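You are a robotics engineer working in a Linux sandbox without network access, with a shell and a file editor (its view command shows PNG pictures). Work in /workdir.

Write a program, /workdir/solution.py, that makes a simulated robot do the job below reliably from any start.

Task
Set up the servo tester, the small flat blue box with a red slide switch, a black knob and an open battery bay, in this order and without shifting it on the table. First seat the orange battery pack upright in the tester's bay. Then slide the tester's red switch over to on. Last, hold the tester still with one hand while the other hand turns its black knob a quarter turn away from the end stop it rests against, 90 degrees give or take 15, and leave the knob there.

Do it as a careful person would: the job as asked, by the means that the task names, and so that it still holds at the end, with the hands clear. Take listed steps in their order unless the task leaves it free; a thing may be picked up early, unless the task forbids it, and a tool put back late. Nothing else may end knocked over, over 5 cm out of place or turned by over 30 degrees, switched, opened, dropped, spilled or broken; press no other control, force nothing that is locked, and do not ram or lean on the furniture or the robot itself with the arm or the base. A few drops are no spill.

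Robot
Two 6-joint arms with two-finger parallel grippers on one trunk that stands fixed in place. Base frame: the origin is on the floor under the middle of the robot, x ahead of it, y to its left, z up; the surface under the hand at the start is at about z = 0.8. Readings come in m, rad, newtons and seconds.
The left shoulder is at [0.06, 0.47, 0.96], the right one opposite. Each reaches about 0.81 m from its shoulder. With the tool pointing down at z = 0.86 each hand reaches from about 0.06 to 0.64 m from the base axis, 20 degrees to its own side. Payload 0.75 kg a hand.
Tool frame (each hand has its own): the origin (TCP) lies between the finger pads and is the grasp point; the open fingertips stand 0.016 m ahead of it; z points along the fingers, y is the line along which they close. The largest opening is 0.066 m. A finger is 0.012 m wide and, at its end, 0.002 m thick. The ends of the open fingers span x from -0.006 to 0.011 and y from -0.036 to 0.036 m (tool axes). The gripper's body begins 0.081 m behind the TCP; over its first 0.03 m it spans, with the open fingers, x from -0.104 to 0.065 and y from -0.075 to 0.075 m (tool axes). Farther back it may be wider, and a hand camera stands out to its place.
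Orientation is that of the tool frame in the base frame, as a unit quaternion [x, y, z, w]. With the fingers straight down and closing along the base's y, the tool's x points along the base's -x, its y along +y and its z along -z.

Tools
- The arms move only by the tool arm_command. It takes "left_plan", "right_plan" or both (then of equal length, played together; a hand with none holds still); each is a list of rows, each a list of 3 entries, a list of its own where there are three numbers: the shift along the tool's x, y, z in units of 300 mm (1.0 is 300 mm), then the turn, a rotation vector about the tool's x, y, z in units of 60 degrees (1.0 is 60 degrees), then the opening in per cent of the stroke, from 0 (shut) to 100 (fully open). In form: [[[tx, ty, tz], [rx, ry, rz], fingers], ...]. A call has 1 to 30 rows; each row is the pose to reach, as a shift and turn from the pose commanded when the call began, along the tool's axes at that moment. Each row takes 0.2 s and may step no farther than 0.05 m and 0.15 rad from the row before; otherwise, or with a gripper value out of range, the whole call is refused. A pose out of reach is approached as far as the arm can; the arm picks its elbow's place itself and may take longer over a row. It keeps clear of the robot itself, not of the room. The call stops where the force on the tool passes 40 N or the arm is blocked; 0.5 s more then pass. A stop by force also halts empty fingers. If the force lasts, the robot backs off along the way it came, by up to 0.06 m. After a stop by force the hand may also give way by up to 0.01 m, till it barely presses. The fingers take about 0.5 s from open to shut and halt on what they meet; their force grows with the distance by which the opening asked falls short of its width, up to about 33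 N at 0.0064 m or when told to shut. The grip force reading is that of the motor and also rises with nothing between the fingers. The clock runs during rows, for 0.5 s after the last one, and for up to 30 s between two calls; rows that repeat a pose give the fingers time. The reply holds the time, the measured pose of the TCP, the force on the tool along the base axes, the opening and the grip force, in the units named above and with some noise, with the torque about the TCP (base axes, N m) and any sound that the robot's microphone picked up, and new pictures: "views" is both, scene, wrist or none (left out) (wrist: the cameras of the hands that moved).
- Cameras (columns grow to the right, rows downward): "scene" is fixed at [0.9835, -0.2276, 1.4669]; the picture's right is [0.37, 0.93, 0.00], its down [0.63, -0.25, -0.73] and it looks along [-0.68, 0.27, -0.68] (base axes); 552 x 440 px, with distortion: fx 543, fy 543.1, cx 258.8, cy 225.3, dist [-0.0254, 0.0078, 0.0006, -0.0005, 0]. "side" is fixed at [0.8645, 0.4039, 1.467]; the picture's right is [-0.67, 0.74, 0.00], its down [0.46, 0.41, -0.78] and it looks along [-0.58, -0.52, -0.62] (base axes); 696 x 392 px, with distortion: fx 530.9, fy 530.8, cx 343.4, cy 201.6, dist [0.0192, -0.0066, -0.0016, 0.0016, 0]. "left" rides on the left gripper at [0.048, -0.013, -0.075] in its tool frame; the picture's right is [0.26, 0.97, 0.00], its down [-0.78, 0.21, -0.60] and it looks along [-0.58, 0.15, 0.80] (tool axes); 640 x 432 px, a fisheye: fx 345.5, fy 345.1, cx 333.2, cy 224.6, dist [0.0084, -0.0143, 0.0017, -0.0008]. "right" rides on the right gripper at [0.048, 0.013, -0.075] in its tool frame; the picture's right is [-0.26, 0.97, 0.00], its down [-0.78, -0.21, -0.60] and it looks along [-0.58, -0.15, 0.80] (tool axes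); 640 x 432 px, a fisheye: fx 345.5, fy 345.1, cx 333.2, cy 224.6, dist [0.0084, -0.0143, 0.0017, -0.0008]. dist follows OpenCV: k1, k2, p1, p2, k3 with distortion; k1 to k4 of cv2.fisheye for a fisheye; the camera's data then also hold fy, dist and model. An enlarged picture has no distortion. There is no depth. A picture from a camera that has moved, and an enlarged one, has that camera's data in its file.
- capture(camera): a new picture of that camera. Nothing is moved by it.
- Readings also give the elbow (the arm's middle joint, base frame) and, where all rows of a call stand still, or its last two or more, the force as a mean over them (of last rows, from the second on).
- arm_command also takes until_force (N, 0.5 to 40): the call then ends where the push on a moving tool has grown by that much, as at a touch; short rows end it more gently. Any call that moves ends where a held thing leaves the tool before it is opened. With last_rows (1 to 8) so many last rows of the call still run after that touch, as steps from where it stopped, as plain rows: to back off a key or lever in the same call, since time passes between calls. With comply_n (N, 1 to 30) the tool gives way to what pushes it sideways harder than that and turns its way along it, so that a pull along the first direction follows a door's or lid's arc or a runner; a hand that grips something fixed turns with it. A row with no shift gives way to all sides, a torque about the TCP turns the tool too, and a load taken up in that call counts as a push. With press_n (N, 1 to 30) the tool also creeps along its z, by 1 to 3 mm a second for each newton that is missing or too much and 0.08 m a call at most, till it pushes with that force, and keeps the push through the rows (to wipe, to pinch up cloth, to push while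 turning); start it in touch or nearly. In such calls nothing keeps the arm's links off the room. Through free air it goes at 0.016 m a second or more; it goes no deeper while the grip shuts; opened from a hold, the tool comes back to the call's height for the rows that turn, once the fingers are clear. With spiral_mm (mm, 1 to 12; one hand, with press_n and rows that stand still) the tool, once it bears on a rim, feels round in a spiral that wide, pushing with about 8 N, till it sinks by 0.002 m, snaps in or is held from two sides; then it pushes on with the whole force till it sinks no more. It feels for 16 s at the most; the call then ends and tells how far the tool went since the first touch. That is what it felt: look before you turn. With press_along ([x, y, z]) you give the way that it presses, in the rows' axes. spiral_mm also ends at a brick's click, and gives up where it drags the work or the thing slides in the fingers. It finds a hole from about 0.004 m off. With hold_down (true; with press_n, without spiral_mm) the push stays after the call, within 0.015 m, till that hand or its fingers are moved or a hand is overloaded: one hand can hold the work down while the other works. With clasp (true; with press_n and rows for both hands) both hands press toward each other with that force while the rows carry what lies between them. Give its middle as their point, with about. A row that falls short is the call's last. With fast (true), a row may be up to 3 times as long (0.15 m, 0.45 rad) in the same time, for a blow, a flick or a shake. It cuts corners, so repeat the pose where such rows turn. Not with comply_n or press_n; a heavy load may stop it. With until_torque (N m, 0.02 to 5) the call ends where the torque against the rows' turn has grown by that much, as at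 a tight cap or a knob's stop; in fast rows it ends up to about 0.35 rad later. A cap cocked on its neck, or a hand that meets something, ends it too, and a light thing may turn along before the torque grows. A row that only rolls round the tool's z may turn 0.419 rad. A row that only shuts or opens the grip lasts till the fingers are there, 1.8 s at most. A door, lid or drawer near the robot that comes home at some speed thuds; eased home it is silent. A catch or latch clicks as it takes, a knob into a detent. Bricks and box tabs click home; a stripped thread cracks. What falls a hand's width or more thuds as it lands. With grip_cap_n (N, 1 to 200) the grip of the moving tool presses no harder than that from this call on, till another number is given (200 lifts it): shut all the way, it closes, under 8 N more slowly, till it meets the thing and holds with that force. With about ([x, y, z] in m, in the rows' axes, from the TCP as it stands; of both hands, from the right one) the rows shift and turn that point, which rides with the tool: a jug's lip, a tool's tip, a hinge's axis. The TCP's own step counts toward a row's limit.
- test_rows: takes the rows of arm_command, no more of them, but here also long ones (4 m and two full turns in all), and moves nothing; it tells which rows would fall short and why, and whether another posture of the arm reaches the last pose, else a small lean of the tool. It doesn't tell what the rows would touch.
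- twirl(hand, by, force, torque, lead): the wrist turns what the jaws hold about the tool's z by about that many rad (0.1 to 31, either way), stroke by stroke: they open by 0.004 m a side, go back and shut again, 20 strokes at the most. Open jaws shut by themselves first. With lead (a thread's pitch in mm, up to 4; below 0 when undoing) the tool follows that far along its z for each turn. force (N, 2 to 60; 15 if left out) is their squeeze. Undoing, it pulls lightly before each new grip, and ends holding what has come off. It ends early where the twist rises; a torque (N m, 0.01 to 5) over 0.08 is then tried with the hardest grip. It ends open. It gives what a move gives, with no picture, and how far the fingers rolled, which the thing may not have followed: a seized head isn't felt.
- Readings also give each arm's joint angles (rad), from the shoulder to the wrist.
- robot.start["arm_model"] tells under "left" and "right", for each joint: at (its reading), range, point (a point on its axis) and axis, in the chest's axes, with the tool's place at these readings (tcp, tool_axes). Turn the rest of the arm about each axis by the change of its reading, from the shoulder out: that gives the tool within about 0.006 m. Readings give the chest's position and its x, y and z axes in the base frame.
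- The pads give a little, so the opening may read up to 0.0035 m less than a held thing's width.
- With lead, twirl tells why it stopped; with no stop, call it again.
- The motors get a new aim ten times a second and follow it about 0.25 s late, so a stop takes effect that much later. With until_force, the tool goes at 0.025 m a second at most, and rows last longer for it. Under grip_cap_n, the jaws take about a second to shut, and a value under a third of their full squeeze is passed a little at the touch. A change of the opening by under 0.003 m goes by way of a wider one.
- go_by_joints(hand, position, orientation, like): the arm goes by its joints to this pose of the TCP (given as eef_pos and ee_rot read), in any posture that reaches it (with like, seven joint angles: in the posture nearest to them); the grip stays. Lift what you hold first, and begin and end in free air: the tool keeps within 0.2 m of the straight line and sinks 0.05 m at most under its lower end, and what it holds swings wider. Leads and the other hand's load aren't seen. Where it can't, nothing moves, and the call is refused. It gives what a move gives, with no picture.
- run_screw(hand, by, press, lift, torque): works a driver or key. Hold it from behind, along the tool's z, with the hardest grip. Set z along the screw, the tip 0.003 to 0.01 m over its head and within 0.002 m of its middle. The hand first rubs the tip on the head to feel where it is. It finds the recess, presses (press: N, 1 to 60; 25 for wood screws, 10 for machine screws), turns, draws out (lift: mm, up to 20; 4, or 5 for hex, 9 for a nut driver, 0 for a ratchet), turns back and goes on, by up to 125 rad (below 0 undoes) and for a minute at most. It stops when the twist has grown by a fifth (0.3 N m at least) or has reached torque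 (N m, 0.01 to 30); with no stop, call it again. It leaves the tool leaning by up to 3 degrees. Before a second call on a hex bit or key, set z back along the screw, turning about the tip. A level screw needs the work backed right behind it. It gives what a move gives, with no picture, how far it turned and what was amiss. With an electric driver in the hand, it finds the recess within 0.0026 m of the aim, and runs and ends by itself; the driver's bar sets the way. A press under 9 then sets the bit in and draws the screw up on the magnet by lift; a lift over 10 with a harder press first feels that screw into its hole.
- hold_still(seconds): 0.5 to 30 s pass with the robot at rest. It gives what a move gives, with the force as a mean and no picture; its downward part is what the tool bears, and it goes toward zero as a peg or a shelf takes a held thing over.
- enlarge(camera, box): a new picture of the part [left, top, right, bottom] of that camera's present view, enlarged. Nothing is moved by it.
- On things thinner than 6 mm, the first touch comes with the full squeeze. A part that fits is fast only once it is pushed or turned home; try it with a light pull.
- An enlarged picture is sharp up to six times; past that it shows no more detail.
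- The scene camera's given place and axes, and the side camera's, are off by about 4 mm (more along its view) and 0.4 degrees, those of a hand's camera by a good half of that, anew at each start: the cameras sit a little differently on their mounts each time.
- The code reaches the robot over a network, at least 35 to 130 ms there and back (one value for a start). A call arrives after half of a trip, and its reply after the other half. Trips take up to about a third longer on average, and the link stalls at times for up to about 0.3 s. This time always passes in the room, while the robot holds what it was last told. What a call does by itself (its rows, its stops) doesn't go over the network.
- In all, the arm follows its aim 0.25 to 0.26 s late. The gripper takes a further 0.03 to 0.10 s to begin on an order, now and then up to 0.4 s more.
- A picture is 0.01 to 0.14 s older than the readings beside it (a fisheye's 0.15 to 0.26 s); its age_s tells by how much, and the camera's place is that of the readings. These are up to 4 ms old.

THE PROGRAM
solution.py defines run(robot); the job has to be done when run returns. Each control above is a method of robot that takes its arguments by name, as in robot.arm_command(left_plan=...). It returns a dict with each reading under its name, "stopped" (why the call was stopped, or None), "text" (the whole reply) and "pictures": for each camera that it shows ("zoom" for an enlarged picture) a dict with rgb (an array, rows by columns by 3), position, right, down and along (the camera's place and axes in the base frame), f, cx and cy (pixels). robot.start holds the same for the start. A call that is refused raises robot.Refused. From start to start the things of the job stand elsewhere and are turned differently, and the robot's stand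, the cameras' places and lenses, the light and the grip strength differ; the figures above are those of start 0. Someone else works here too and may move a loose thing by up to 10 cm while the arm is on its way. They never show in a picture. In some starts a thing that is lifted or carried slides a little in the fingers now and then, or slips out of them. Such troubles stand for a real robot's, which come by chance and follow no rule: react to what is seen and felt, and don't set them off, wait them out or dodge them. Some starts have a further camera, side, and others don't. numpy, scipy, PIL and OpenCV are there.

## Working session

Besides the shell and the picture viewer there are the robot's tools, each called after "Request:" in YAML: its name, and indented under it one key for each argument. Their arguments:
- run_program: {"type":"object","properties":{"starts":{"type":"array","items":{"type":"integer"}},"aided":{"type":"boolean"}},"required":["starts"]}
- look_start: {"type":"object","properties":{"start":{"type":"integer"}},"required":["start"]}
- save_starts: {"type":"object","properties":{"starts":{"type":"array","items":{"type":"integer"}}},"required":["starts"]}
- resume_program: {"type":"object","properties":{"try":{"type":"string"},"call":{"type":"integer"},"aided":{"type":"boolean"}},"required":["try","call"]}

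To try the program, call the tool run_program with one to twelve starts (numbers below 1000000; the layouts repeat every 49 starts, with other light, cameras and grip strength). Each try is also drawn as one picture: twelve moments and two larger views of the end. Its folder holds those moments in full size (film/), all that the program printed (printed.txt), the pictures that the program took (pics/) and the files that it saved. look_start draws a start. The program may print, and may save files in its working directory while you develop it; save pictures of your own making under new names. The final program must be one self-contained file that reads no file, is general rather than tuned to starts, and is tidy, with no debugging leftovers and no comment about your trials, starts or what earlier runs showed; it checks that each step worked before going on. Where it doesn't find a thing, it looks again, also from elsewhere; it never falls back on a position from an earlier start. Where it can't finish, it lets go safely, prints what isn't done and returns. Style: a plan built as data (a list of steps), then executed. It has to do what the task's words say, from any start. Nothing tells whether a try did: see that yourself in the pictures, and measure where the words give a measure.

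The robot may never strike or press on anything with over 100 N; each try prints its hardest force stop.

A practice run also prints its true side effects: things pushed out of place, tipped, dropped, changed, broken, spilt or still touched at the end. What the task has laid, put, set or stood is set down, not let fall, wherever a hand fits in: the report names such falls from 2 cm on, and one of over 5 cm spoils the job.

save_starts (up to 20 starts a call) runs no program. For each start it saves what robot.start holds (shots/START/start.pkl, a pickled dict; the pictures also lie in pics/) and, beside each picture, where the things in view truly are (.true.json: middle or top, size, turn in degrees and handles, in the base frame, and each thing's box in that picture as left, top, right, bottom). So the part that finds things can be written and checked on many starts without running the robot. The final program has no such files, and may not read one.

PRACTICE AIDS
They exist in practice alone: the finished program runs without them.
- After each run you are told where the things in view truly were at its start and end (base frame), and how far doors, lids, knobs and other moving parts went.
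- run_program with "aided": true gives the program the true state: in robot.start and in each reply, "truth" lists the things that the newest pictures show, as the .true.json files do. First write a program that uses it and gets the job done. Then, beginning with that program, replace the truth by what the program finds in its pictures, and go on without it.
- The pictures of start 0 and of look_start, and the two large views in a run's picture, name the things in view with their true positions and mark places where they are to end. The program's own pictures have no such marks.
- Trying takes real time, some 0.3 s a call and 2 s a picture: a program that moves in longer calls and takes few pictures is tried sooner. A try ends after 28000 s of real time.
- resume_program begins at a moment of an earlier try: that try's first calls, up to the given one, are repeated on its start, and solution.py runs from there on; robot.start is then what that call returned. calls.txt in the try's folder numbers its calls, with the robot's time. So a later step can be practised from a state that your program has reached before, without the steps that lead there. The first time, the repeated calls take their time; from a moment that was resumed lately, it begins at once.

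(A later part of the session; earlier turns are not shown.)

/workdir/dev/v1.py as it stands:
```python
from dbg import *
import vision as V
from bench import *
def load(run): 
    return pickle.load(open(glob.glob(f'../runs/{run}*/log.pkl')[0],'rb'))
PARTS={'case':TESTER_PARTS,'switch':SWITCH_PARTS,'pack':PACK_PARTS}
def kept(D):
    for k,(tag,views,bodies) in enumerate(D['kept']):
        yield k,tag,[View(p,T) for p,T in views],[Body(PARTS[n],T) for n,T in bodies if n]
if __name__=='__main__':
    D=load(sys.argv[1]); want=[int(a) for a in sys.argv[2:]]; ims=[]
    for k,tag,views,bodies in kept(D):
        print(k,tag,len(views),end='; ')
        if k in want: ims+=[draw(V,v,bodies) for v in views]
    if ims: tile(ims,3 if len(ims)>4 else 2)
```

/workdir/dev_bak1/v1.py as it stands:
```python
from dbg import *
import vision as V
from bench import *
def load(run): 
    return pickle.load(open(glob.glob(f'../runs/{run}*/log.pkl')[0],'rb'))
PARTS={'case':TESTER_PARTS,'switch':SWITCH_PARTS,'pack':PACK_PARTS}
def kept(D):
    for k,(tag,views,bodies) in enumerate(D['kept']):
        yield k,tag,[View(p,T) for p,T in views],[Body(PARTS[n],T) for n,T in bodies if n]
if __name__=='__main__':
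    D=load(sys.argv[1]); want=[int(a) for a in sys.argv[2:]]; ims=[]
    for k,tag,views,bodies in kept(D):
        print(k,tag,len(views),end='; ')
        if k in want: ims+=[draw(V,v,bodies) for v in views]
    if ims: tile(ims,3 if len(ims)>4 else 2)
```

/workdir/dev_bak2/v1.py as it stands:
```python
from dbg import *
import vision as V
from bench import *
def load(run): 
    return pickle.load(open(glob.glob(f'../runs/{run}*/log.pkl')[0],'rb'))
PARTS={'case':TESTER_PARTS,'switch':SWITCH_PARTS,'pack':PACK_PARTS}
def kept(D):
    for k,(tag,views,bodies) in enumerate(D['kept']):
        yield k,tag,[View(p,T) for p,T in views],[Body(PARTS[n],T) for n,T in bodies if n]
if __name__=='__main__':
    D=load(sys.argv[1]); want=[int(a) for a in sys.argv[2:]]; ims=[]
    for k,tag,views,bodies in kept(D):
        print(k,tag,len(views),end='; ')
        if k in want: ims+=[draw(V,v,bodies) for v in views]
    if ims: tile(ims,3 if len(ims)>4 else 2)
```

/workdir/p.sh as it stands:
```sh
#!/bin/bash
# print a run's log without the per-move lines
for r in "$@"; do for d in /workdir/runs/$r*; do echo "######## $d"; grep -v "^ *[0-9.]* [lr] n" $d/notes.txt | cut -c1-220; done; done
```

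Request:
run_program:
  starts: [49024,1018,2000,2009,2019,2026,2037,2041,2046,2032,2020,2022]
  aided: true

```text
start 49024: the program ran to its end; ended at 195 s after 101 calls; force stops 0; side effects: none; picture: runs/026_start49024/film.png
truly, at the start (base frame, m): battery pack middle [0.385, 0.126, 0.836], turned 172.0 degrees; servo tester bay top [0.585, -0.04, 0.822], turned -133.0 degrees; servo tester switch middle [0.557, -0.003, 0.825], slid to 0.0 (shut 0.0, open 0.012); servo tester middle [0.543, -0.053, 0.822], turned -133.0 degrees; servo tester knob middle [0.507, -0.065, 0.826], turned to -70.0 degrees (shut -70.0, open 70.0)
truly, at the end (base frame, m): battery pack middle [0.584, -0.042, 0.858], turned -134.0 degrees; servo tester bay top [0.585, -0.041, 0.822], turned -134.0 degrees; servo tester switch middle [0.548, -0.012, 0.825], slid to 0.012 (shut 0.0, open 0.012); servo tester middle [0.542, -0.053, 0.822], turned -134.0 degrees; servo tester knob middle [0.506, -0.065, 0.826], turned to 19.7 degrees (shut -70.0, open 70.0); extension lead plug middle [0.556, -0.065, 0.825], turned -134.0 degrees; hex driver middle [0.654, -0.58, 0.804], turned 164.0 degrees
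truly, parts that move: servo tester switch slides from 0 (shut) to 12 (open) mm: 0 at the start, 0 to 12 on the way, 12 at the end; servo tester knob turns from -70 (shut) to 70 (open) degrees: -70 at the start, -70 to 19.7 on the way, 19.7 at the end; throttle knob turns from -60 (shut) to 60 (open) degrees: -60 at the start, -60 to -60 on the way, -60 at the end; thrust stand arming switch slides from 0 (shut) to 12 (open) mm: 0 at the start, 0 to 0 on the way, 0 at the end; servo tester bay contact slides from 0 (shut) to 2 (open) mm: -0 at the start, -0 to -0 on the way, -0 at the end
All steps are done.
calls 101 pictures 39 clock 194.7

start 1018: the program ran to its end; ended at 217 s after 121 calls; force stops 0; side effects: none; picture: runs/026_start1018/film.png
truly, at the start (base frame, m): battery pack middle [0.515, 0.183, 0.836], turned -127.0 degrees; servo tester bay top [0.45, -0.14, 0.822], turned -143.0 degrees; servo tester switch middle [0.428, -0.098, 0.825], slid to 0.0 (shut 0.0, open 0.012); servo tester middle [0.406, -0.145, 0.822], turned -143.0 degrees; servo tester knob middle [0.368, -0.151, 0.826], turned to -70.0 degrees (shut -70.0, open 70.0); extension lead plug middle [0.417, -0.159, 0.825], turned -143.0 degrees; servo extension lead middle [0.643, -0.09, 0.806]; banana plug middle [0.694, -0.171, 0.803], turned 107.0 degrees
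truly, at the end (base frame, m): battery pack middle [0.449, -0.14, 0.858], turned -142.0 degrees; servo tester bay top [0.449, -0.14, 0.822], turned -143.0 degrees; servo tester switch middle [0.418, -0.106, 0.825], slid to 0.012 (shut 0.0, open 0.012); servo tester middle [0.406, -0.145, 0.822], turned -143.0 degrees; servo tester knob middle [0.368, -0.152, 0.826], turned to 19.2 degrees (shut -70.0, open 70.0); extension lead plug middle [0.417, -0.16, 0.825], turned -143.0 degrees
truly, parts that move: servo tester switch slides from 0 (shut) to 12 (open) mm: 0 at the start, 0 to 12 on the way, 12 at the end; servo tester knob turns from -70 (shut) to 70 (open) degrees: -70 at the start, -70 to 19.2 on the way, 19.2 at the end; servo tester bay contact slides from 0 (shut) to 2 (open) mm: -0 at the start, -0 to 2.1 on the way, 2 at the end; thrust stand arming switch slides from 0 (shut) to 12 (open) mm: 0 at the start, 0 to 0 on the way, 0 at the end; throttle knob turns from -60 (shut) to 60 (open) degrees: -60 at the start, -60 to -60 on the way, -60 at the end; thrust stand guard lid turns from 0 (shut) to 105 (open) degrees: -0 at the start, -0 to -0 on the way, -0 at the end
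All steps are done.
calls 121 pictures 52 clock 216.3

start 2000: the program ran to its end; ended at 167 s after 92 calls; force stops 0; side effects: none; picture: runs/026_start2000/film.png
truly, at the start (base frame, m): battery pack middle [0.502, 0.099, 0.836], turned 172.0 degrees; servo tester bay top [0.42, -0.05, 0.822], turned 110.0 degrees; servo tester switch middle [0.466, -0.042, 0.825], slid to 0.0 (shut 0.0, open 0.012); servo tester middle [0.428, -0.007, 0.822], turned 110.0 degrees; servo tester knob middle [0.433, 0.031, 0.826], turned to -70.0 degrees (shut -70.0, open 70.0); servo extension lead middle [0.617, -0.029, 0.808]
truly, at the end (base frame, m): battery pack middle [0.42, -0.051, 0.858], turned 108.0 degrees; servo tester bay top [0.419, -0.051, 0.822], turned 109.0 degrees; servo tester switch middle [0.461, -0.032, 0.825], slid to 0.012 (shut 0.0, open 0.012); servo tester middle [0.428, -0.007, 0.822], turned 109.0 degrees; servo tester knob middle [0.433, 0.031, 0.826], turned to 21.2 degrees (shut -70.0, open 70.0); extension lead plug middle [0.411, -0.013, 0.825], turned 109.0 degrees
truly, parts that move: servo tester switch slides from 0 (shut) to 12 (open) mm: 0 at the start, 0 to 12 on the way, 12 at the end; servo tester knob turns from -70 (shut) to 70 (open) degrees: -70 at the start, -70 to 21.2 on the way, 21.2 at the end; servo tester bay contact slides from 0 (shut) to 2 (open) mm: -0 at the start, -0 to 2.1 on the way, 2 at the end; throttle knob turns from -60 (shut) to 60 (open) degrees: -60 at the start, -60 to -60 on the way, -60 at the end; thrust stand arming switch slides from 0 (shut) to 12 (open) mm: 0 at the start, 0 to 0 on the way, 0 at the end
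All steps are done.
calls 92 pictures 38 clock 167.1

start 2009: the program ran to its end; ended at 264 s after 131 calls; force stops 0; side effects: none; picture: runs/026_start2009/film.png
truly, at the start (base frame, m): battery pack middle [0.489, 0.146, 0.836], turned -95.0 degrees; servo tester bay top [0.548, -0.033, 0.822], turned 14.0 degrees; servo tester switch middle [0.551, -0.08, 0.825], slid to 0.0 (shut 0.0, open 0.012); servo tester middle [0.59, -0.045, 0.822], turned 14.0 degrees; servo tester knob middle [0.627, -0.054, 0.826], turned to -70.0 degrees (shut -70.0, open 70.0); extension lead plug middle [0.586, -0.028, 0.825], turned 14.0 degrees
truly, at the end (base frame, m): battery pack middle [0.551, -0.035, 0.858], turned -165.0 degrees; servo tester bay top [0.549, -0.034, 0.822], turned 16.0 degrees; servo tester switch middle [0.565, -0.077, 0.825], slid to 0.012 (shut 0.0, open 0.012); servo tester middle [0.592, -0.045, 0.822], turned 16.0 degrees; servo tester knob middle [0.629, -0.053, 0.826], turned to 22.6 degrees (shut -70.0, open 70.0)
truly, parts that move: servo tester switch slides from 0 (shut) to 12 (open) mm: 0 at the start, 0 to 12 on the way, 12 at the end; servo tester knob turns from -70 (shut) to 70 (open) degrees: -70 at the start, -70 to 22.6 on the way, 22.6 at the end; throttle knob turns from -60 (shut) to 60 (open) degrees: -60 at the start, -60 to -60 on the way, -60 at the end; thrust stand arming switch slides from 0 (shut) to 12 (open) mm: 0 at the start, 0 to 0 on the way, 0 at the end
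All steps are done.
calls 131 pictures 48 clock 263.6

start 2019: the program ran to its end; ended at 240 s after 142 calls; force stops 0; side effects: none; picture: runs/026_start2019/film.png
truly, at the start (base frame, m): battery pack middle [0.422, 0.283, 0.836], turned -141.0 degrees; servo tester bay top [0.514, -0.085, 0.822], turned 7.0 degrees; servo tester switch middle [0.511, -0.131, 0.825], slid to 0.0 (shut 0.0, open 0.012); servo tester middle [0.554, -0.102, 0.822], turned 7.0 degrees; servo tester knob middle [0.59, -0.116, 0.826], turned to -70.0 degrees (shut -70.0, open 70.0); extension lead plug middle [0.552, -0.084, 0.825], turned 7.0 degrees
truly, at the end (base frame, m): battery pack middle [0.516, -0.083, 0.858], turned -175.0 degrees; servo tester bay top [0.515, -0.084, 0.822], turned 6.0 degrees; servo tester switch middle [0.524, -0.129, 0.825], slid to 0.012 (shut 0.0, open 0.012); servo tester middle [0.555, -0.102, 0.822], turned 6.0 degrees; servo tester knob middle [0.591, -0.116, 0.826], turned to 19.0 degrees (shut -70.0, open 70.0); extension lead plug middle [0.553, -0.084, 0.825], turned 6.0 degrees
truly, parts that move: servo tester switch slides from 0 (shut) to 12 (open) mm: 0 at the start, 0 to 12 on the way, 12 at the end; servo tester knob turns from -70 (shut) to 70 (open) degrees: -70 at the start, -70 to 19 on the way, 19 at the end; servo tester bay contact slides from 0 (shut) to 2 (open) mm: -0 at the start, -0 to 2.1 on the way, 2 at the end; thrust stand arming switch slides from 0 (shut) to 12 (open) mm: 0 at the start, 0 to 0 on the way, 0 at the end; throttle knob turns from -60 (shut) to 60 (open) degrees: -60 at the start, -60 to -60 on the way, -60 at the end; second table drawer unit drawer slides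 from 0 (shut) to 445 (open) mm: 0 at the start, 0 to 0 on the way, 0 at the end; port aileron turns from -18 (shut) to 18 (open) degrees: 0 at the start, 0 to 0 on the way, 0 at the end; second folding propeller half turns from 0 (shut) to 85 (open) degrees: -0 at the start, -0 to -0 on the way, -0 at the end
All steps are done.
calls 142 pictures 58 clock 240.0

start 2026: the program ran to its end; ended at 281 s after 162 calls; force stops 0; side effects: none; picture: runs/026_start2026/film.png
truly, at the start (base frame, m): battery pack middle [0.344, 0.122, 0.836], turned 100.0 degrees; servo tester bay top [0.497, -0.153, 0.822], turned 0.0 degrees; servo tester switch middle [0.489, -0.199, 0.825], slid to 0.0 (shut 0.0, open 0.012); servo tester middle [0.535, -0.175, 0.822], turned 0.0 degrees; servo tester knob middle [0.569, -0.193, 0.826], turned to -70.0 degrees (shut -70.0, open 70.0)
truly, at the end (base frame, m): battery pack middle [0.497, -0.152, 0.858], turned 0.0 degrees; servo tester bay top [0.498, -0.153, 0.822], turned 1.0 degrees; servo tester switch middle [0.502, -0.199, 0.825], slid to 0.012 (shut 0.0, open 0.012); servo tester middle [0.536, -0.175, 0.822], turned 1.0 degrees; servo tester knob middle [0.57, -0.192, 0.826], turned to -70.0 degrees (shut -70.0, open 70.0); extension lead plug middle [0.536, -0.157, 0.825], turned 1.0 degrees
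truly, parts that move: servo tester switch slides from 0 (shut) to 12 (open) mm: 0 at the start, 0 to 12 on the way, 12 at the end; servo tester knob turns from -70 (shut) to 70 (open) degrees: -70 at the start, -70 to -70 on the way, -70 at the end; servo tester bay contact slides from 0 (shut) to 2 (open) mm: -0 at the start, -0 to 2.1 on the way, 2 at the end; throttle knob turns from -60 (shut) to 60 (open) degrees: -60 at the start, -60 to -60 on the way, -60 at the end; port aileron turns from -18 (shut) to 18 (open) degrees: 0 at the start, 0 to 0 on the way, 0 at the end; thrust stand arming switch slides from 0 (shut) to 12 (open) mm: 0 at the start, 0 to 0 on the way, 0 at the end
While trying to seat the battery pack in the bay: the battery pack has slipped out of the fingers.
While trying to turn the knob a quarter turn while holding the tester: the left hand does not see the tester where it should.
While trying to turn the knob a quarter turn while holding the tester: the left hand does not see the tester where it should.
While trying to turn the knob a quarter turn while holding the tester: the left hand does not see the tester where it should.
While trying to turn the knob a quarter turn while holding the tester: the left hand does not see the tester where it should.
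Not done: turn the knob a quarter turn while holding the tester.
calls 162 pictures 83 clock 281.2

start 2037: the program ran to its end; ended at 267 s after 157 calls; force stops 1, the hardest at 40 N; side effects: none; picture: runs/026_start2037/film.png
truly, at the start (base frame, m): battery pack middle [0.325, 0.14, 0.836], turned 162.0 degrees; servo tester bay top [0.527, -0.163, 0.822], turned 65.0 degrees; servo tester switch middle [0.566, -0.19, 0.825], slid to 0.0 (shut 0.0, open 0.012); servo tester middle [0.563, -0.138, 0.822], turned 65.0 degrees; servo tester knob middle [0.593, -0.115, 0.826], turned to -70.0 degrees (shut -70.0, open 70.0); extension lead plug middle [0.547, -0.131, 0.825], turned 65.0 degrees
truly, at the end (base frame, m): battery pack middle [0.529, -0.163, 0.858], turned 68.0 degrees; servo tester bay top [0.53, -0.164, 0.822], turned 68.0 degrees; servo tester switch middle [0.574, -0.178, 0.825], slid to 0.012 (shut 0.0, open 0.012); servo tester middle [0.565, -0.137, 0.822], turned 68.0 degrees; servo tester knob middle [0.594, -0.112, 0.826], turned to 18.3 degrees (shut -70.0, open 70.0); extension lead plug middle [0.548, -0.131, 0.825], turned 68.0 degrees
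truly, parts that move: servo tester switch slides from 0 (shut) to 12 (open) mm: 0 at the start, 0 to 12 on the way, 12 at the end; servo tester knob turns from -70 (shut) to 70 (open) degrees: -70 at the start, -70 to 18.3 on the way, 18.3 at the end; servo tester bay contact slides from 0 (shut) to 2 (open) mm: -0 at the start, -0 to 2.1 on the way, 2 at the end; throttle knob turns from -60 (shut) to 60 (open) degrees: -60 at the start, -60 to -60 on the way, -60 at the end; thrust stand arming switch slides from 0 (shut) to 12 (open) mm: 0 at the start, 0 to 0 on the way, 0 at the end
All steps are done.
calls 157 pictures 58 clock 267.0

start 2041: the program ran to its end; ended at 131 s after 132 calls; force stops 0; side effects: none; picture: runs/026_start2041/film.png
truly, at the start (base frame, m): battery pack middle [0.326, 0.141, 0.836], turned -78.0 degrees; servo tester bay top [0.543, -0.051, 0.822], turned 98.0 degrees; servo tester switch middle [0.589, -0.052, 0.825], slid to 0.0 (shut 0.0, open 0.012); servo tester middle [0.559, -0.01, 0.822], turned 98.0 degrees; servo tester knob middle [0.572, 0.026, 0.826], turned to -70.0 degrees (shut -70.0, open 70.0); servo extension lead middle [0.673, 0.089, 0.831]; banana plug middle [0.694, -0.121, 0.803], turned 107.0 degrees
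truly, at the end (base frame, m): battery pack middle [0.276, 0.142, 0.811], turned -80.0 degrees; servo tester bay top [0.543, -0.051, 0.822], turned 98.0 degrees; servo tester switch middle [0.589, -0.052, 0.825], slid to 0.0 (shut 0.0, open 0.012); servo tester middle [0.559, -0.01, 0.822], turned 98.0 degrees; servo tester knob middle [0.572, 0.026, 0.826], turned to -70.0 degrees (shut -70.0, open 70.0)
truly, parts that move: servo tester switch slides from 0 (shut) to 12 (open) mm: 0 at the start, 0 to 0 on the way, 0 at the end; servo tester knob turns from -70 (shut) to 70 (open) degrees: -70 at the start, -70 to -70 on the way, -70 at the end; servo tester bay contact slides from 0 (shut) to 2 (open) mm: -0 at the start, -0 to -0 on the way, -0 at the end; port aileron turns from -18 (shut) to 18 (open) degrees: 0 at the start, 0 to 0 on the way, 0 at the end; throttle knob turns from -60 (shut) to 60 (open) degrees: -60 at the start, -60 to -60 on the way, -60 at the end
While trying to seat the battery pack in the bay: the battery pack has slipped out of the fingers.
While trying to seat the battery pack in the bay: the battery pack has slipped out of the fingers.
While trying to seat the battery pack in the bay: no hand can bring the battery pack from where it is to the bay.
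While trying to seat the battery pack in the bay: no hand can bring the battery pack from where it is to the bay.
While trying to seat the battery pack in the bay: no hand can bring the battery pack from where it is to the bay.
While trying to seat the battery pack in the bay: no hand can bring the battery pack from where it is to the bay.
While trying to seat the battery pack in the bay: no hand can bring the battery pack from where it is to the bay.
While trying to seat the battery pack in the bay: no hand can bring the battery pack from where it is to the bay.
Not done: seat the battery pack in the bay; slide the switch to on; turn the knob a quarter turn while holding the tester.
calls 132 pictures 102 clock 101.4

start 2046: the program ran to its end; ended at 243 s after 120 calls; force stops 0; side effects: none; picture: runs/026_start2046/film.png
truly, at the start (base frame, m): battery pack middle [0.314, 0.077, 0.836], turned 93.0 degrees; servo tester bay top [0.535, 0.0, 0.822], turned -9.0 degrees; servo tester switch middle [0.52, -0.044, 0.825], slid to 0.0 (shut 0.0, open 0.012); servo tester middle [0.569, -0.028, 0.822], turned -9.0 degrees; servo tester knob middle [0.6, -0.051, 0.826], turned to -70.0 degrees (shut -70.0, open 70.0); extension lead plug middle [0.572, -0.01, 0.825], turned -9.0 degrees
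truly, at the end (base frame, m): battery pack middle [0.536, -0.001, 0.858], turned 170.0 degrees; servo tester bay top [0.535, -0.001, 0.822], turned -10.0 degrees; servo tester switch middle [0.531, -0.047, 0.825], slid to 0.012 (shut 0.0, open 0.012); servo tester middle [0.569, -0.029, 0.822], turned -10.0 degrees; servo tester knob middle [0.599, -0.052, 0.826], turned to 21.2 degrees (shut -70.0, open 70.0); banana plug middle [0.694, -0.221, 0.803], turned 107.0 degrees
truly, parts that move: servo tester switch slides from 0 (shut) to 12 (open) mm: 0 at the start, 0 to 12 on the way, 12 at the end; servo tester knob turns from -70 (shut) to 70 (open) degrees: -70 at the start, -70 to 21.2 on the way, 21.2 at the end; thrust stand arming switch slides from 0 (shut) to 12 (open) mm: 0 at the start, 0 to 0 on the way, 0 at the end; throttle knob turns from -60 (shut) to 60 (open) degrees: -60 at the start, -60 to -60 on the way, -60 at the end; servo tester bay contact slides from 0 (shut) to 2 (open) mm: -0 at the start, -0 to -0 on the way, -0 at the end
All steps are done.
calls 120 pictures 44 clock 242.3

start 2032: the program ran to its end; ended at 234 s after 131 calls; force stops 0; side effects: none; picture: runs/026_start2032/film.png
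truly, at the start (base frame, m): battery pack middle [0.442, 0.251, 0.836], turned -86.0 degrees; servo tester bay top [0.644, 0.08, 0.822], turned -121.0 degrees; servo tester switch middle [0.609, 0.111, 0.825], slid to 0.0 (shut 0.0, open 0.012); servo tester middle [0.606, 0.059, 0.822], turned -121.0 degrees; servo tester knob middle [0.573, 0.039, 0.826], turned to -70.0 degrees (shut -70.0, open 70.0)
truly, at the end (base frame, m): battery pack middle [0.644, 0.078, 0.858], turned -121.0 degrees; servo tester bay top [0.644, 0.079, 0.822], turned -122.0 degrees; servo tester switch middle [0.603, 0.1, 0.825], slid to 0.012 (shut 0.0, open 0.012); servo tester middle [0.605, 0.058, 0.822], turned -122.0 degrees; servo tester knob middle [0.572, 0.039, 0.826], turned to 20.5 degrees (shut -70.0, open 70.0)
truly, parts that move: servo tester switch slides from 0 (shut) to 12 (open) mm: 0 at the start, 0 to 12 on the way, 12 at the end; servo tester knob turns from -70 (shut) to 70 (open) degrees: -70 at the start, -70 to 20.5 on the way, 20.5 at the end; throttle knob turns from -60 (shut) to 60 (open) degrees: -60 at the start, -60 to -60 on the way, -60 at the end; thrust stand arming switch slides from 0 (shut) to 12 (open) mm: 0 at the start, 0 to 0 on the way, 0 at the end; servo tester bay contact slides from 0 (shut) to 2 (open) mm: -0 at the start, -0 to 2.1 on the way, 2 at the end
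While trying to seat the battery pack in the bay: the battery pack has slipped out of the fingers.
All steps are done.
calls 131 pictures 55 clock 233.6

start 2020: the program ran to its end; ended at 256 s after 138 calls; force stops 0; side effects: none; picture: runs/026_start2020/film.png
truly, at the start (base frame, m): battery pack middle [0.516, 0.184, 0.836], turned -98.0 degrees; servo tester bay top [0.594, -0.175, 0.822], turned 160.0 degrees; servo tester switch middle [0.617, -0.134, 0.825], slid to 0.0 (shut 0.0, open 0.012); servo tester middle [0.566, -0.141, 0.822], turned 160.0 degrees; servo tester knob middle [0.54, -0.112, 0.826], turned to -70.0 degrees (shut -70.0, open 70.0); plywood former middle [0.29, 0.895, 0.853], turned 0.0 degrees; sanding block middle [0.49, 0.875, 0.865], turned -80.0 degrees; resin cup middle [0.13, 0.895, 0.88], turned -90.0 degrees; sponge middle [0.51, 1.035, 0.866]; paint brush middle [0.33, 1.065, 0.856], turned 0.0 degrees; measuring cup middle [0.01, 0.895, 0.88], turned -90.0 degrees
truly, at the end (base frame, m): battery pack middle [0.595, -0.173, 0.858], turned 163.0 degrees; servo tester bay top [0.597, -0.172, 0.822], turned 162.0 degrees; servo tester switch middle [0.608, -0.127, 0.825], slid to 0.012 (shut 0.0, open 0.012); servo tester middle [0.568, -0.139, 0.822], turned 162.0 degrees; servo tester knob middle [0.541, -0.112, 0.826], turned to 19.1 degrees (shut -70.0, open 70.0); extension lead plug middle [0.562, -0.156, 0.825], turned 162.0 degrees
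truly, parts that move: servo tester switch slides from 0 (shut) to 12 (open) mm: 0 at the start, 0 to 12 on the way, 12 at the end; servo tester knob turns from -70 (shut) to 70 (open) degrees: -70 at the start, -70 to 19.1 on the way, 19.1 at the end; thrust stand arming switch slides from 0 (shut) to 12 (open) mm: 0 at the start, 0 to 0 on the way, 0 at the end; throttle knob turns from -60 (shut) to 60 (open) degrees: -60 at the start, -60 to -60 on the way, -60 at the end; second folding propeller half turns from 0 (shut) to 85 (open) degrees: -0 at the start, -0 to -0 on the way, -0 at the end; port aileron turns from -18 (shut) to 18 (open) degrees: 0 at the start, 0 to 0 on the way, 0 at the end; servo tester bay contact slides from 0 (shut) to 2 (open) mm: -0 at the start, -0 to 2.1 on the way, 2 at the end
All steps are done.
calls 138 pictures 57 clock 255.1

start 2022: the program ran to its end; ended at 228 s after 136 calls; force stops 0; side effects: none; picture: runs/026_start2022/film.png
truly, at the start (base frame, m): battery pack middle [0.491, 0.204, 0.836], turned 169.0 degrees; servo tester bay top [0.584, -0.198, 0.822], turned 148.0 degrees; servo tester switch middle [0.615, -0.163, 0.825], slid to 0.0 (shut 0.0, open 0.012); servo tester middle [0.563, -0.159, 0.822], turned 148.0 degrees; servo tester knob middle [0.543, -0.126, 0.826], turned to -70.0 degrees (shut -70.0, open 70.0); banana plug middle [0.694, -0.121, 0.803], turned 107.0 degrees; servo extension lead middle [0.697, -0.084, 0.813]
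truly, at the end (base frame, m): battery pack middle [0.588, -0.195, 0.858], turned 150.0 degrees; servo tester bay top [0.587, -0.196, 0.822], turned 150.0 degrees; servo tester switch middle [0.606, -0.154, 0.825], slid to 0.012 (shut 0.0, open 0.012); servo tester middle [0.565, -0.158, 0.822], turned 150.0 degrees; servo tester knob middle [0.544, -0.126, 0.826], turned to 20.4 degrees (shut -70.0, open 70.0); extension lead plug middle [0.556, -0.174, 0.825], turned 150.0 degrees
truly, parts that move: servo tester switch slides from 0 (shut) to 12 (open) mm: 0 at the start, 0 to 12 on the way, 12 at the end; servo tester knob turns from -70 (shut) to 70 (open) degrees: -70 at the start, -70 to 20.4 on the way, 20.4 at the end; servo tester bay contact slides from 0 (shut) to 2 (open) mm: -0 at the start, -0 to 2.1 on the way, 2 at the end; thrust stand arming switch slides from 0 (shut) to 12 (open) mm: 0 at the start, 0 to 0 on the way, 0 at the end; throttle knob turns from -60 (shut) to 60 (open) degrees: -60 at the start, -60 to -60 on the way, -60 at the end; port aileron turns from -18 (shut) to 18 (open) degrees: 0 at the start, 0 to 0 on the way, 0 at the end; second folding propeller half turns from 0 (shut) to 85 (open) degrees: -0 at the start, -0 to -0 on the way, -0 at the end
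All steps are done.
calls 136 pictures 59 clock 228.2
```

```bash
cd /workdir; ./p.sh 026_start2026 | sed -n '/== turn/,$p' | grep -vE "^(seated|controls|inspect|tester in)" | head -24 | cut -c1-200; ./p.sh 026_start2041 | grep -vE "^(seated|controls|inspect|tester in)" | head -36 | cut -c1-200; cd dev;  python3 v1.py 026_start2026
```

```text
== turn the knob a quarter turn while holding the tester
turn cost 4.5 r tilt11 bank  8 bend0.74 lift1.07 -90 hold l tilt60 bank 59 bend0.71 lift1.22 [-59.  34.  50.]
sight left ['0.04', '0.03'] [  6 178] [-2.8  0.3 -1.   0.4 -0.3 -0.4] surprise 0 sd [2.5 5.  3.9] pack [0.0 0.0 -0.0 | -0.0 0.0 -0.0]
sight left ['0.00', '0.00'] [0 0] [0. 0. 0. 0. 0. 0.] surprise 0 sd [12.3 12.2 15. ] pack [0.0 0.0 0.0 | -0.0 -0.0 -0.0]
While trying to turn the knob a quarter turn while holding the tester: the left hand does not see the tester where it should.
   TRUTH ry pack ([0.497, -0.152, 0.858], 0.0, 0);  switch 0.012;  tester ([0.536, -0.175, 0.822], 1.0, 0); er knob -70.0
== recover
   TRUTH ry pack ([0.497, -0.152, 0.858], 0.0, 0);  switch 0.012;  tester ([0.536, -0.175, 0.822], 1.0, 0); er knob -70.0
== turn the knob a quarter turn while holding the tester
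turn cost 4.5 r tilt11 bank  8 bend0.75 lift1.07 -90 hold l tilt60 bank 59 bend0.71 lift1.22 [-59.  34.  50.]
sight left ['0.02', '0.03'] [  5 178] [-2.9 -1.7 -2.8  0.7 -0.4 -0.9] surprise 0 sd [2.5 5.3 4. ] pack [0.0 0.0 -0.0 | 0.0 0.0 -0.0]
sight left ['0.00', '0.00'] [0 0] [0. 0. 0. 0. 0. 0.] surprise 0 sd [12.4 12.2 14.9] pack [0.0 0.0 0.0 | -0.0 0.0 0.0]
While trying to turn the knob a quarter turn while holding the tester: the left hand does not see the tester where it should.
   TRUTH ry pack ([0.497, -0.152, 0.858], 0.0, 0);  switch 0.012;  tester ([0.536, -0.175, 0.822], 1.0, 0); er knob -70.0
== recover
   TRUTH ry pack ([0.497, -0.152, 0.858], 0.0, 0);  switch 0.012;  tester ([0.536, -0.175, 0.822], 1.0, 0); er knob -70.0
== turn the knob a quarter turn while holding the tester
turn cost 4.5 r tilt11 bank  8 bend0.75 lift1.06 -90 hold l tilt60 bank 59 bend0.71 lift1.22 [-59.  34.  50.]
sight left ['0.03', '0.04'] [  7 179] [-0.8  0.4 -1.8  0.1  0.2  0. ] surprise 0 sd [6.9 7.4 4.5] pack [0.0 0.0 0.0 | 0.0 0.0 0.0]
sight left ['0.00', '0.00'] [0 0] [0. 0. 0. 0. 0. 0.] surprise 0 sd [12.4 12.2 14.9] pack [0.0 0.0 0.0 | -0.0 0.0 -0.0]
While trying to turn the knob a quarter turn while holding the tester: the left hand does not see the tester where it should.
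   TRUTH ry pack ([0.497, -0.152, 0.858], 0.0, 0);  switch 0.012;  tester ([0.536, -0.175, 0.822], 1.0, 0); er knob -70.0
== recover
   TRUTH ry pack ([0.497, -0.152, 0.858], 0.0, 0);  switch 0.012;  tester ([0.536, -0.175, 0.822], 1.0, 0); er knob -70.0
######## /workdir/runs/026_start2041
== find the tester and the battery pack
pack in scene 0.65 [329.9 140.4 836.0 | 0.0 -0.0 101.7]
   TRUTH ry pack ([0.326, 0.141, 0.836], -78.0, 0);  switch 0.0;  tester ([0.559, -0.01, 0.822], 98.0, 0); er knob -70.0
== seat the battery pack in the bay
carry cost 3.1 r tilt54 bank -0 bend0.96 lift1.06 > r tilt54 bank -0 bend0.69 lift1.16 width 0.022000000000000006 seat
sight right ['0.79', '0.79'] [182 211] [11.2 -8.5 13.8  3.8  2.5 -1.8] surprise 10 sd [0.7 0.4 0.8] pack [0.0 -0.0 0.0 | 0.0 0.0 0.0]
sight right ['0.78', '0.80'] [78 78] [-0.2  3.5  2.3  0.5  0.2  0.1] surprise 2 sd [1.9 2.5 0.9] pack [3.0 2.4 -0.0 | -0.0 -0.0 0.8]
sight right ['0.80', '0.80'] [78 78] [0.1 0.4 0.8 0.  0.  0. ] surprise 1 sd [1.8 1.8 0.5] pack [0.3 0.6 -0.0 | -0.0 -0.0 0.1]
sight right ['0.58', '0.58'] [57 78] [ 0.3  0.2  0.5 -0.  -0.   0. ] surprise 0 sd [1.7 1.5 0.6] pack [-0.6 0.4 -0.0 | 0.0 -0.0 0.9]
sight right ['0.79', '0.79'] [77 78] [-0.  -0.   0.2  0.  -0.2  0. ] surprise 0 sd [1.5 1.4 0.5] pack [0.0 -0.0 -0.0 | 0.0 0.0 -0.6]
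gripped 0.0212 0.022000000000000006 [0.4 0.4 -1.0 | 0.3 0.1 -0.4]
   TEXT ['stopped in row 10 (right hand): the held thing left the tool; the commanded pose is now the measured one']
   !! right stopped in row 10 (right hand): the held thing left the tool; the commanded pose is now the measured one []
While trying to seat the battery pack in the bay: the battery pack has slipped out of the fingers.
   TRUTH ry pack ([0.326, 0.141, 0.836], -78.0, 0);  switch 0.0;  tester ([0.559, -0.01, 0.822], 98.0, 0); er knob -70.0
== recover
pack in scene 0.64 [328.9 142.5 836.0 | 0.0 -0.0 102.9]
   TRUTH ry pack ([0.325, 0.142, 0.836], -77.0, 0);  switch 0.0;  tester ([0.559, -0.01, 0.822], 98.0, 0); er knob -70.0
== seat the battery pack in the bay
carry cost 3.3 r tilt54 bank  0 bend0.91 lift1.08 > r tilt54 bank  0 bend0.67 lift1.16 width 0.021999999999999995 seat
sight right ['0.09', '0.63'] [105 147] [ 9.  -6.2 16.   3.3  1.9 -2.1] surprise 7 sd [1.1 0.7 0.8] pack [-0.0 -0.0 -0.0 | 0.0 -0.0 0.0]
sight right ['0.70', '0.70'] [67 76] [0.6 1.  0.6 0.1 0.4 0. ] surprise 1 sd [2.1 2.3 0.9] pack [2.7 2.8 -0.0 | -0.0 0.0 0.7]
sight right ['0.75', '0.75'] [67 69] [ 0.7  0.2 -0.6  0.   0.2  0. ] surprise 1 sd [1.9 1.8 0.5] pack [0.0 0.4 0.0 | -0.0 0.0 -0.6]
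sight right ['0.74', '0.67'] [45 47] [ 0.2  0.3 -0.7  0.2  0.2  0. ] surprise 1 sd [1.9 1.6 0.2] pack [-0.3 0.3 0.0 | -0.0 0.0 -0.3]
sight right ['0.72', '0.72'] [61 65] [-0.  -0.2  0.1  0.   0.1  0. ] surprise 0 sd [1.6 1.6 0.2] pack [0.5 -0.1 -0.0 | -0.0 0.0 0.3]
gripped 0.0209 0.021999999999999995 [-0.2 1.0 -0.4 | 0.2 -0.2 0.0]
   TEXT ['stopped in row 12 (right hand): the held thing left the tool; the commanded pose is now the measured one']
   !! right stopped in row 12 (right hand): the held thing left the tool; the commanded pose is now the measured one []
While trying to seat the battery pack in the bay: the battery pack has slipped out of the fingers.
   TRUTH ry pack ([0.325, 0.142, 0.836], -77.0, 0);  switch 0.0;  tester ([0.559, -0.01, 0.822], 98.0, 0); er knob -70.0
== recover
pack in scene 0.63 [280.1 142.6 811.0 | 64.2 76.7 76.7]
   TRUTH ry pack ([0.276, 0.142, 0.811], -80.0, 90);  switch 0.0;  tester ([0.559, -0.01, 0.822], 98.0, 0); er knob -70.0
== seat the battery pack in the bay
spots [[0.36, -0.12], [0.36, -0.06], [0.36, 0.0], [0.36, 0.06], [0.36, 0.12], [0.42, -0.12], [0.42, -0.06], [0.42, 0.0], [0.42, 0.06], [0.42, 0.12], [0.48, -0.12], [0.48, 0.12]] [ True  True  True  Tr
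0 review 2; 1 found 1; 2 sight 1; 3 sight 1; 4 sight 1; 5 sight 1; 6 review 2; 7 found 1; 8 sight 1; 9 sight 1; 10 sight 1; 11 sight 1; 12 track 3; 13 track 3; 14 review 2; 15 sight 1; 16 sight 1; 17 review 2; 18 sight 1; 19 sight 1; 20 review 2; 21 sight 1; 22 sight 1; 23 review 2; 24 sight 1; 25 sight 1; 26 review 2; 27 sight 1; 28 sight 1; 
```

```bash
cd /workdir; wc -l dev/*.py; ls runs | tail -30
```

```text
    14 dev/a1.py
    30 dev/a2.py
    25 dev/a3.py
    13 dev/a4.py
    61 dev/a5.py
    41 dev/a6.py
    24 dev/a7.py
    14 dev/a8.py
   356 dev/arm.py
   100 dev/base.py
   199 dev/bench.py
    13 dev/build.py
    10 dev/c1.py
    18 dev/c2.py
    13 dev/c3.py
    24 dev/c4.py
    11 dev/c5.py
    23 dev/c6.py
    14 dev/c7.py
    24 dev/dbg.py
    68 dev/devtail.py
    35 dev/e1.py
    24 dev/e2.py
    14 dev/e3.py
    15 dev/e4.py
    30 dev/e5.py
    85 dev/geom.py
    13 dev/j1.py
   287 dev/job.py
   230 dev/plan.py
    16 dev/slips.py
    19 dev/t2.py
    22 dev/t3.py
    12 dev/t_k.py
    12 dev/t_plan.py
    22 dev/t_rand.py
    14 dev/t_sl.py
    27 dev/t_sl2.py
    15 dev/t_spot.py
    11 dev/t_survey.py
    18 dev/t_turn.py
    25 dev/t_vant.py
    19 dev/t_wrong.py
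    15 dev/v1.py
   446 dev/vision.py
     9 dev/x5.py
  2530 total
023_start510
023_start560
023_start610
024_start1016
024_start1018
024_start147026
024_start490029
024_start490031
024_start49024
024_start980033
024_start980034
024_start980035
024_start98025
024_start983
024_start984
025_start1
025_start10
025_start7
026_start1018
026_start2000
026_start2009
026_start2019
026_start2020
026_start2022
026_start2026
026_start2032
026_start2037
026_start2041
026_start2046
026_start49024
```

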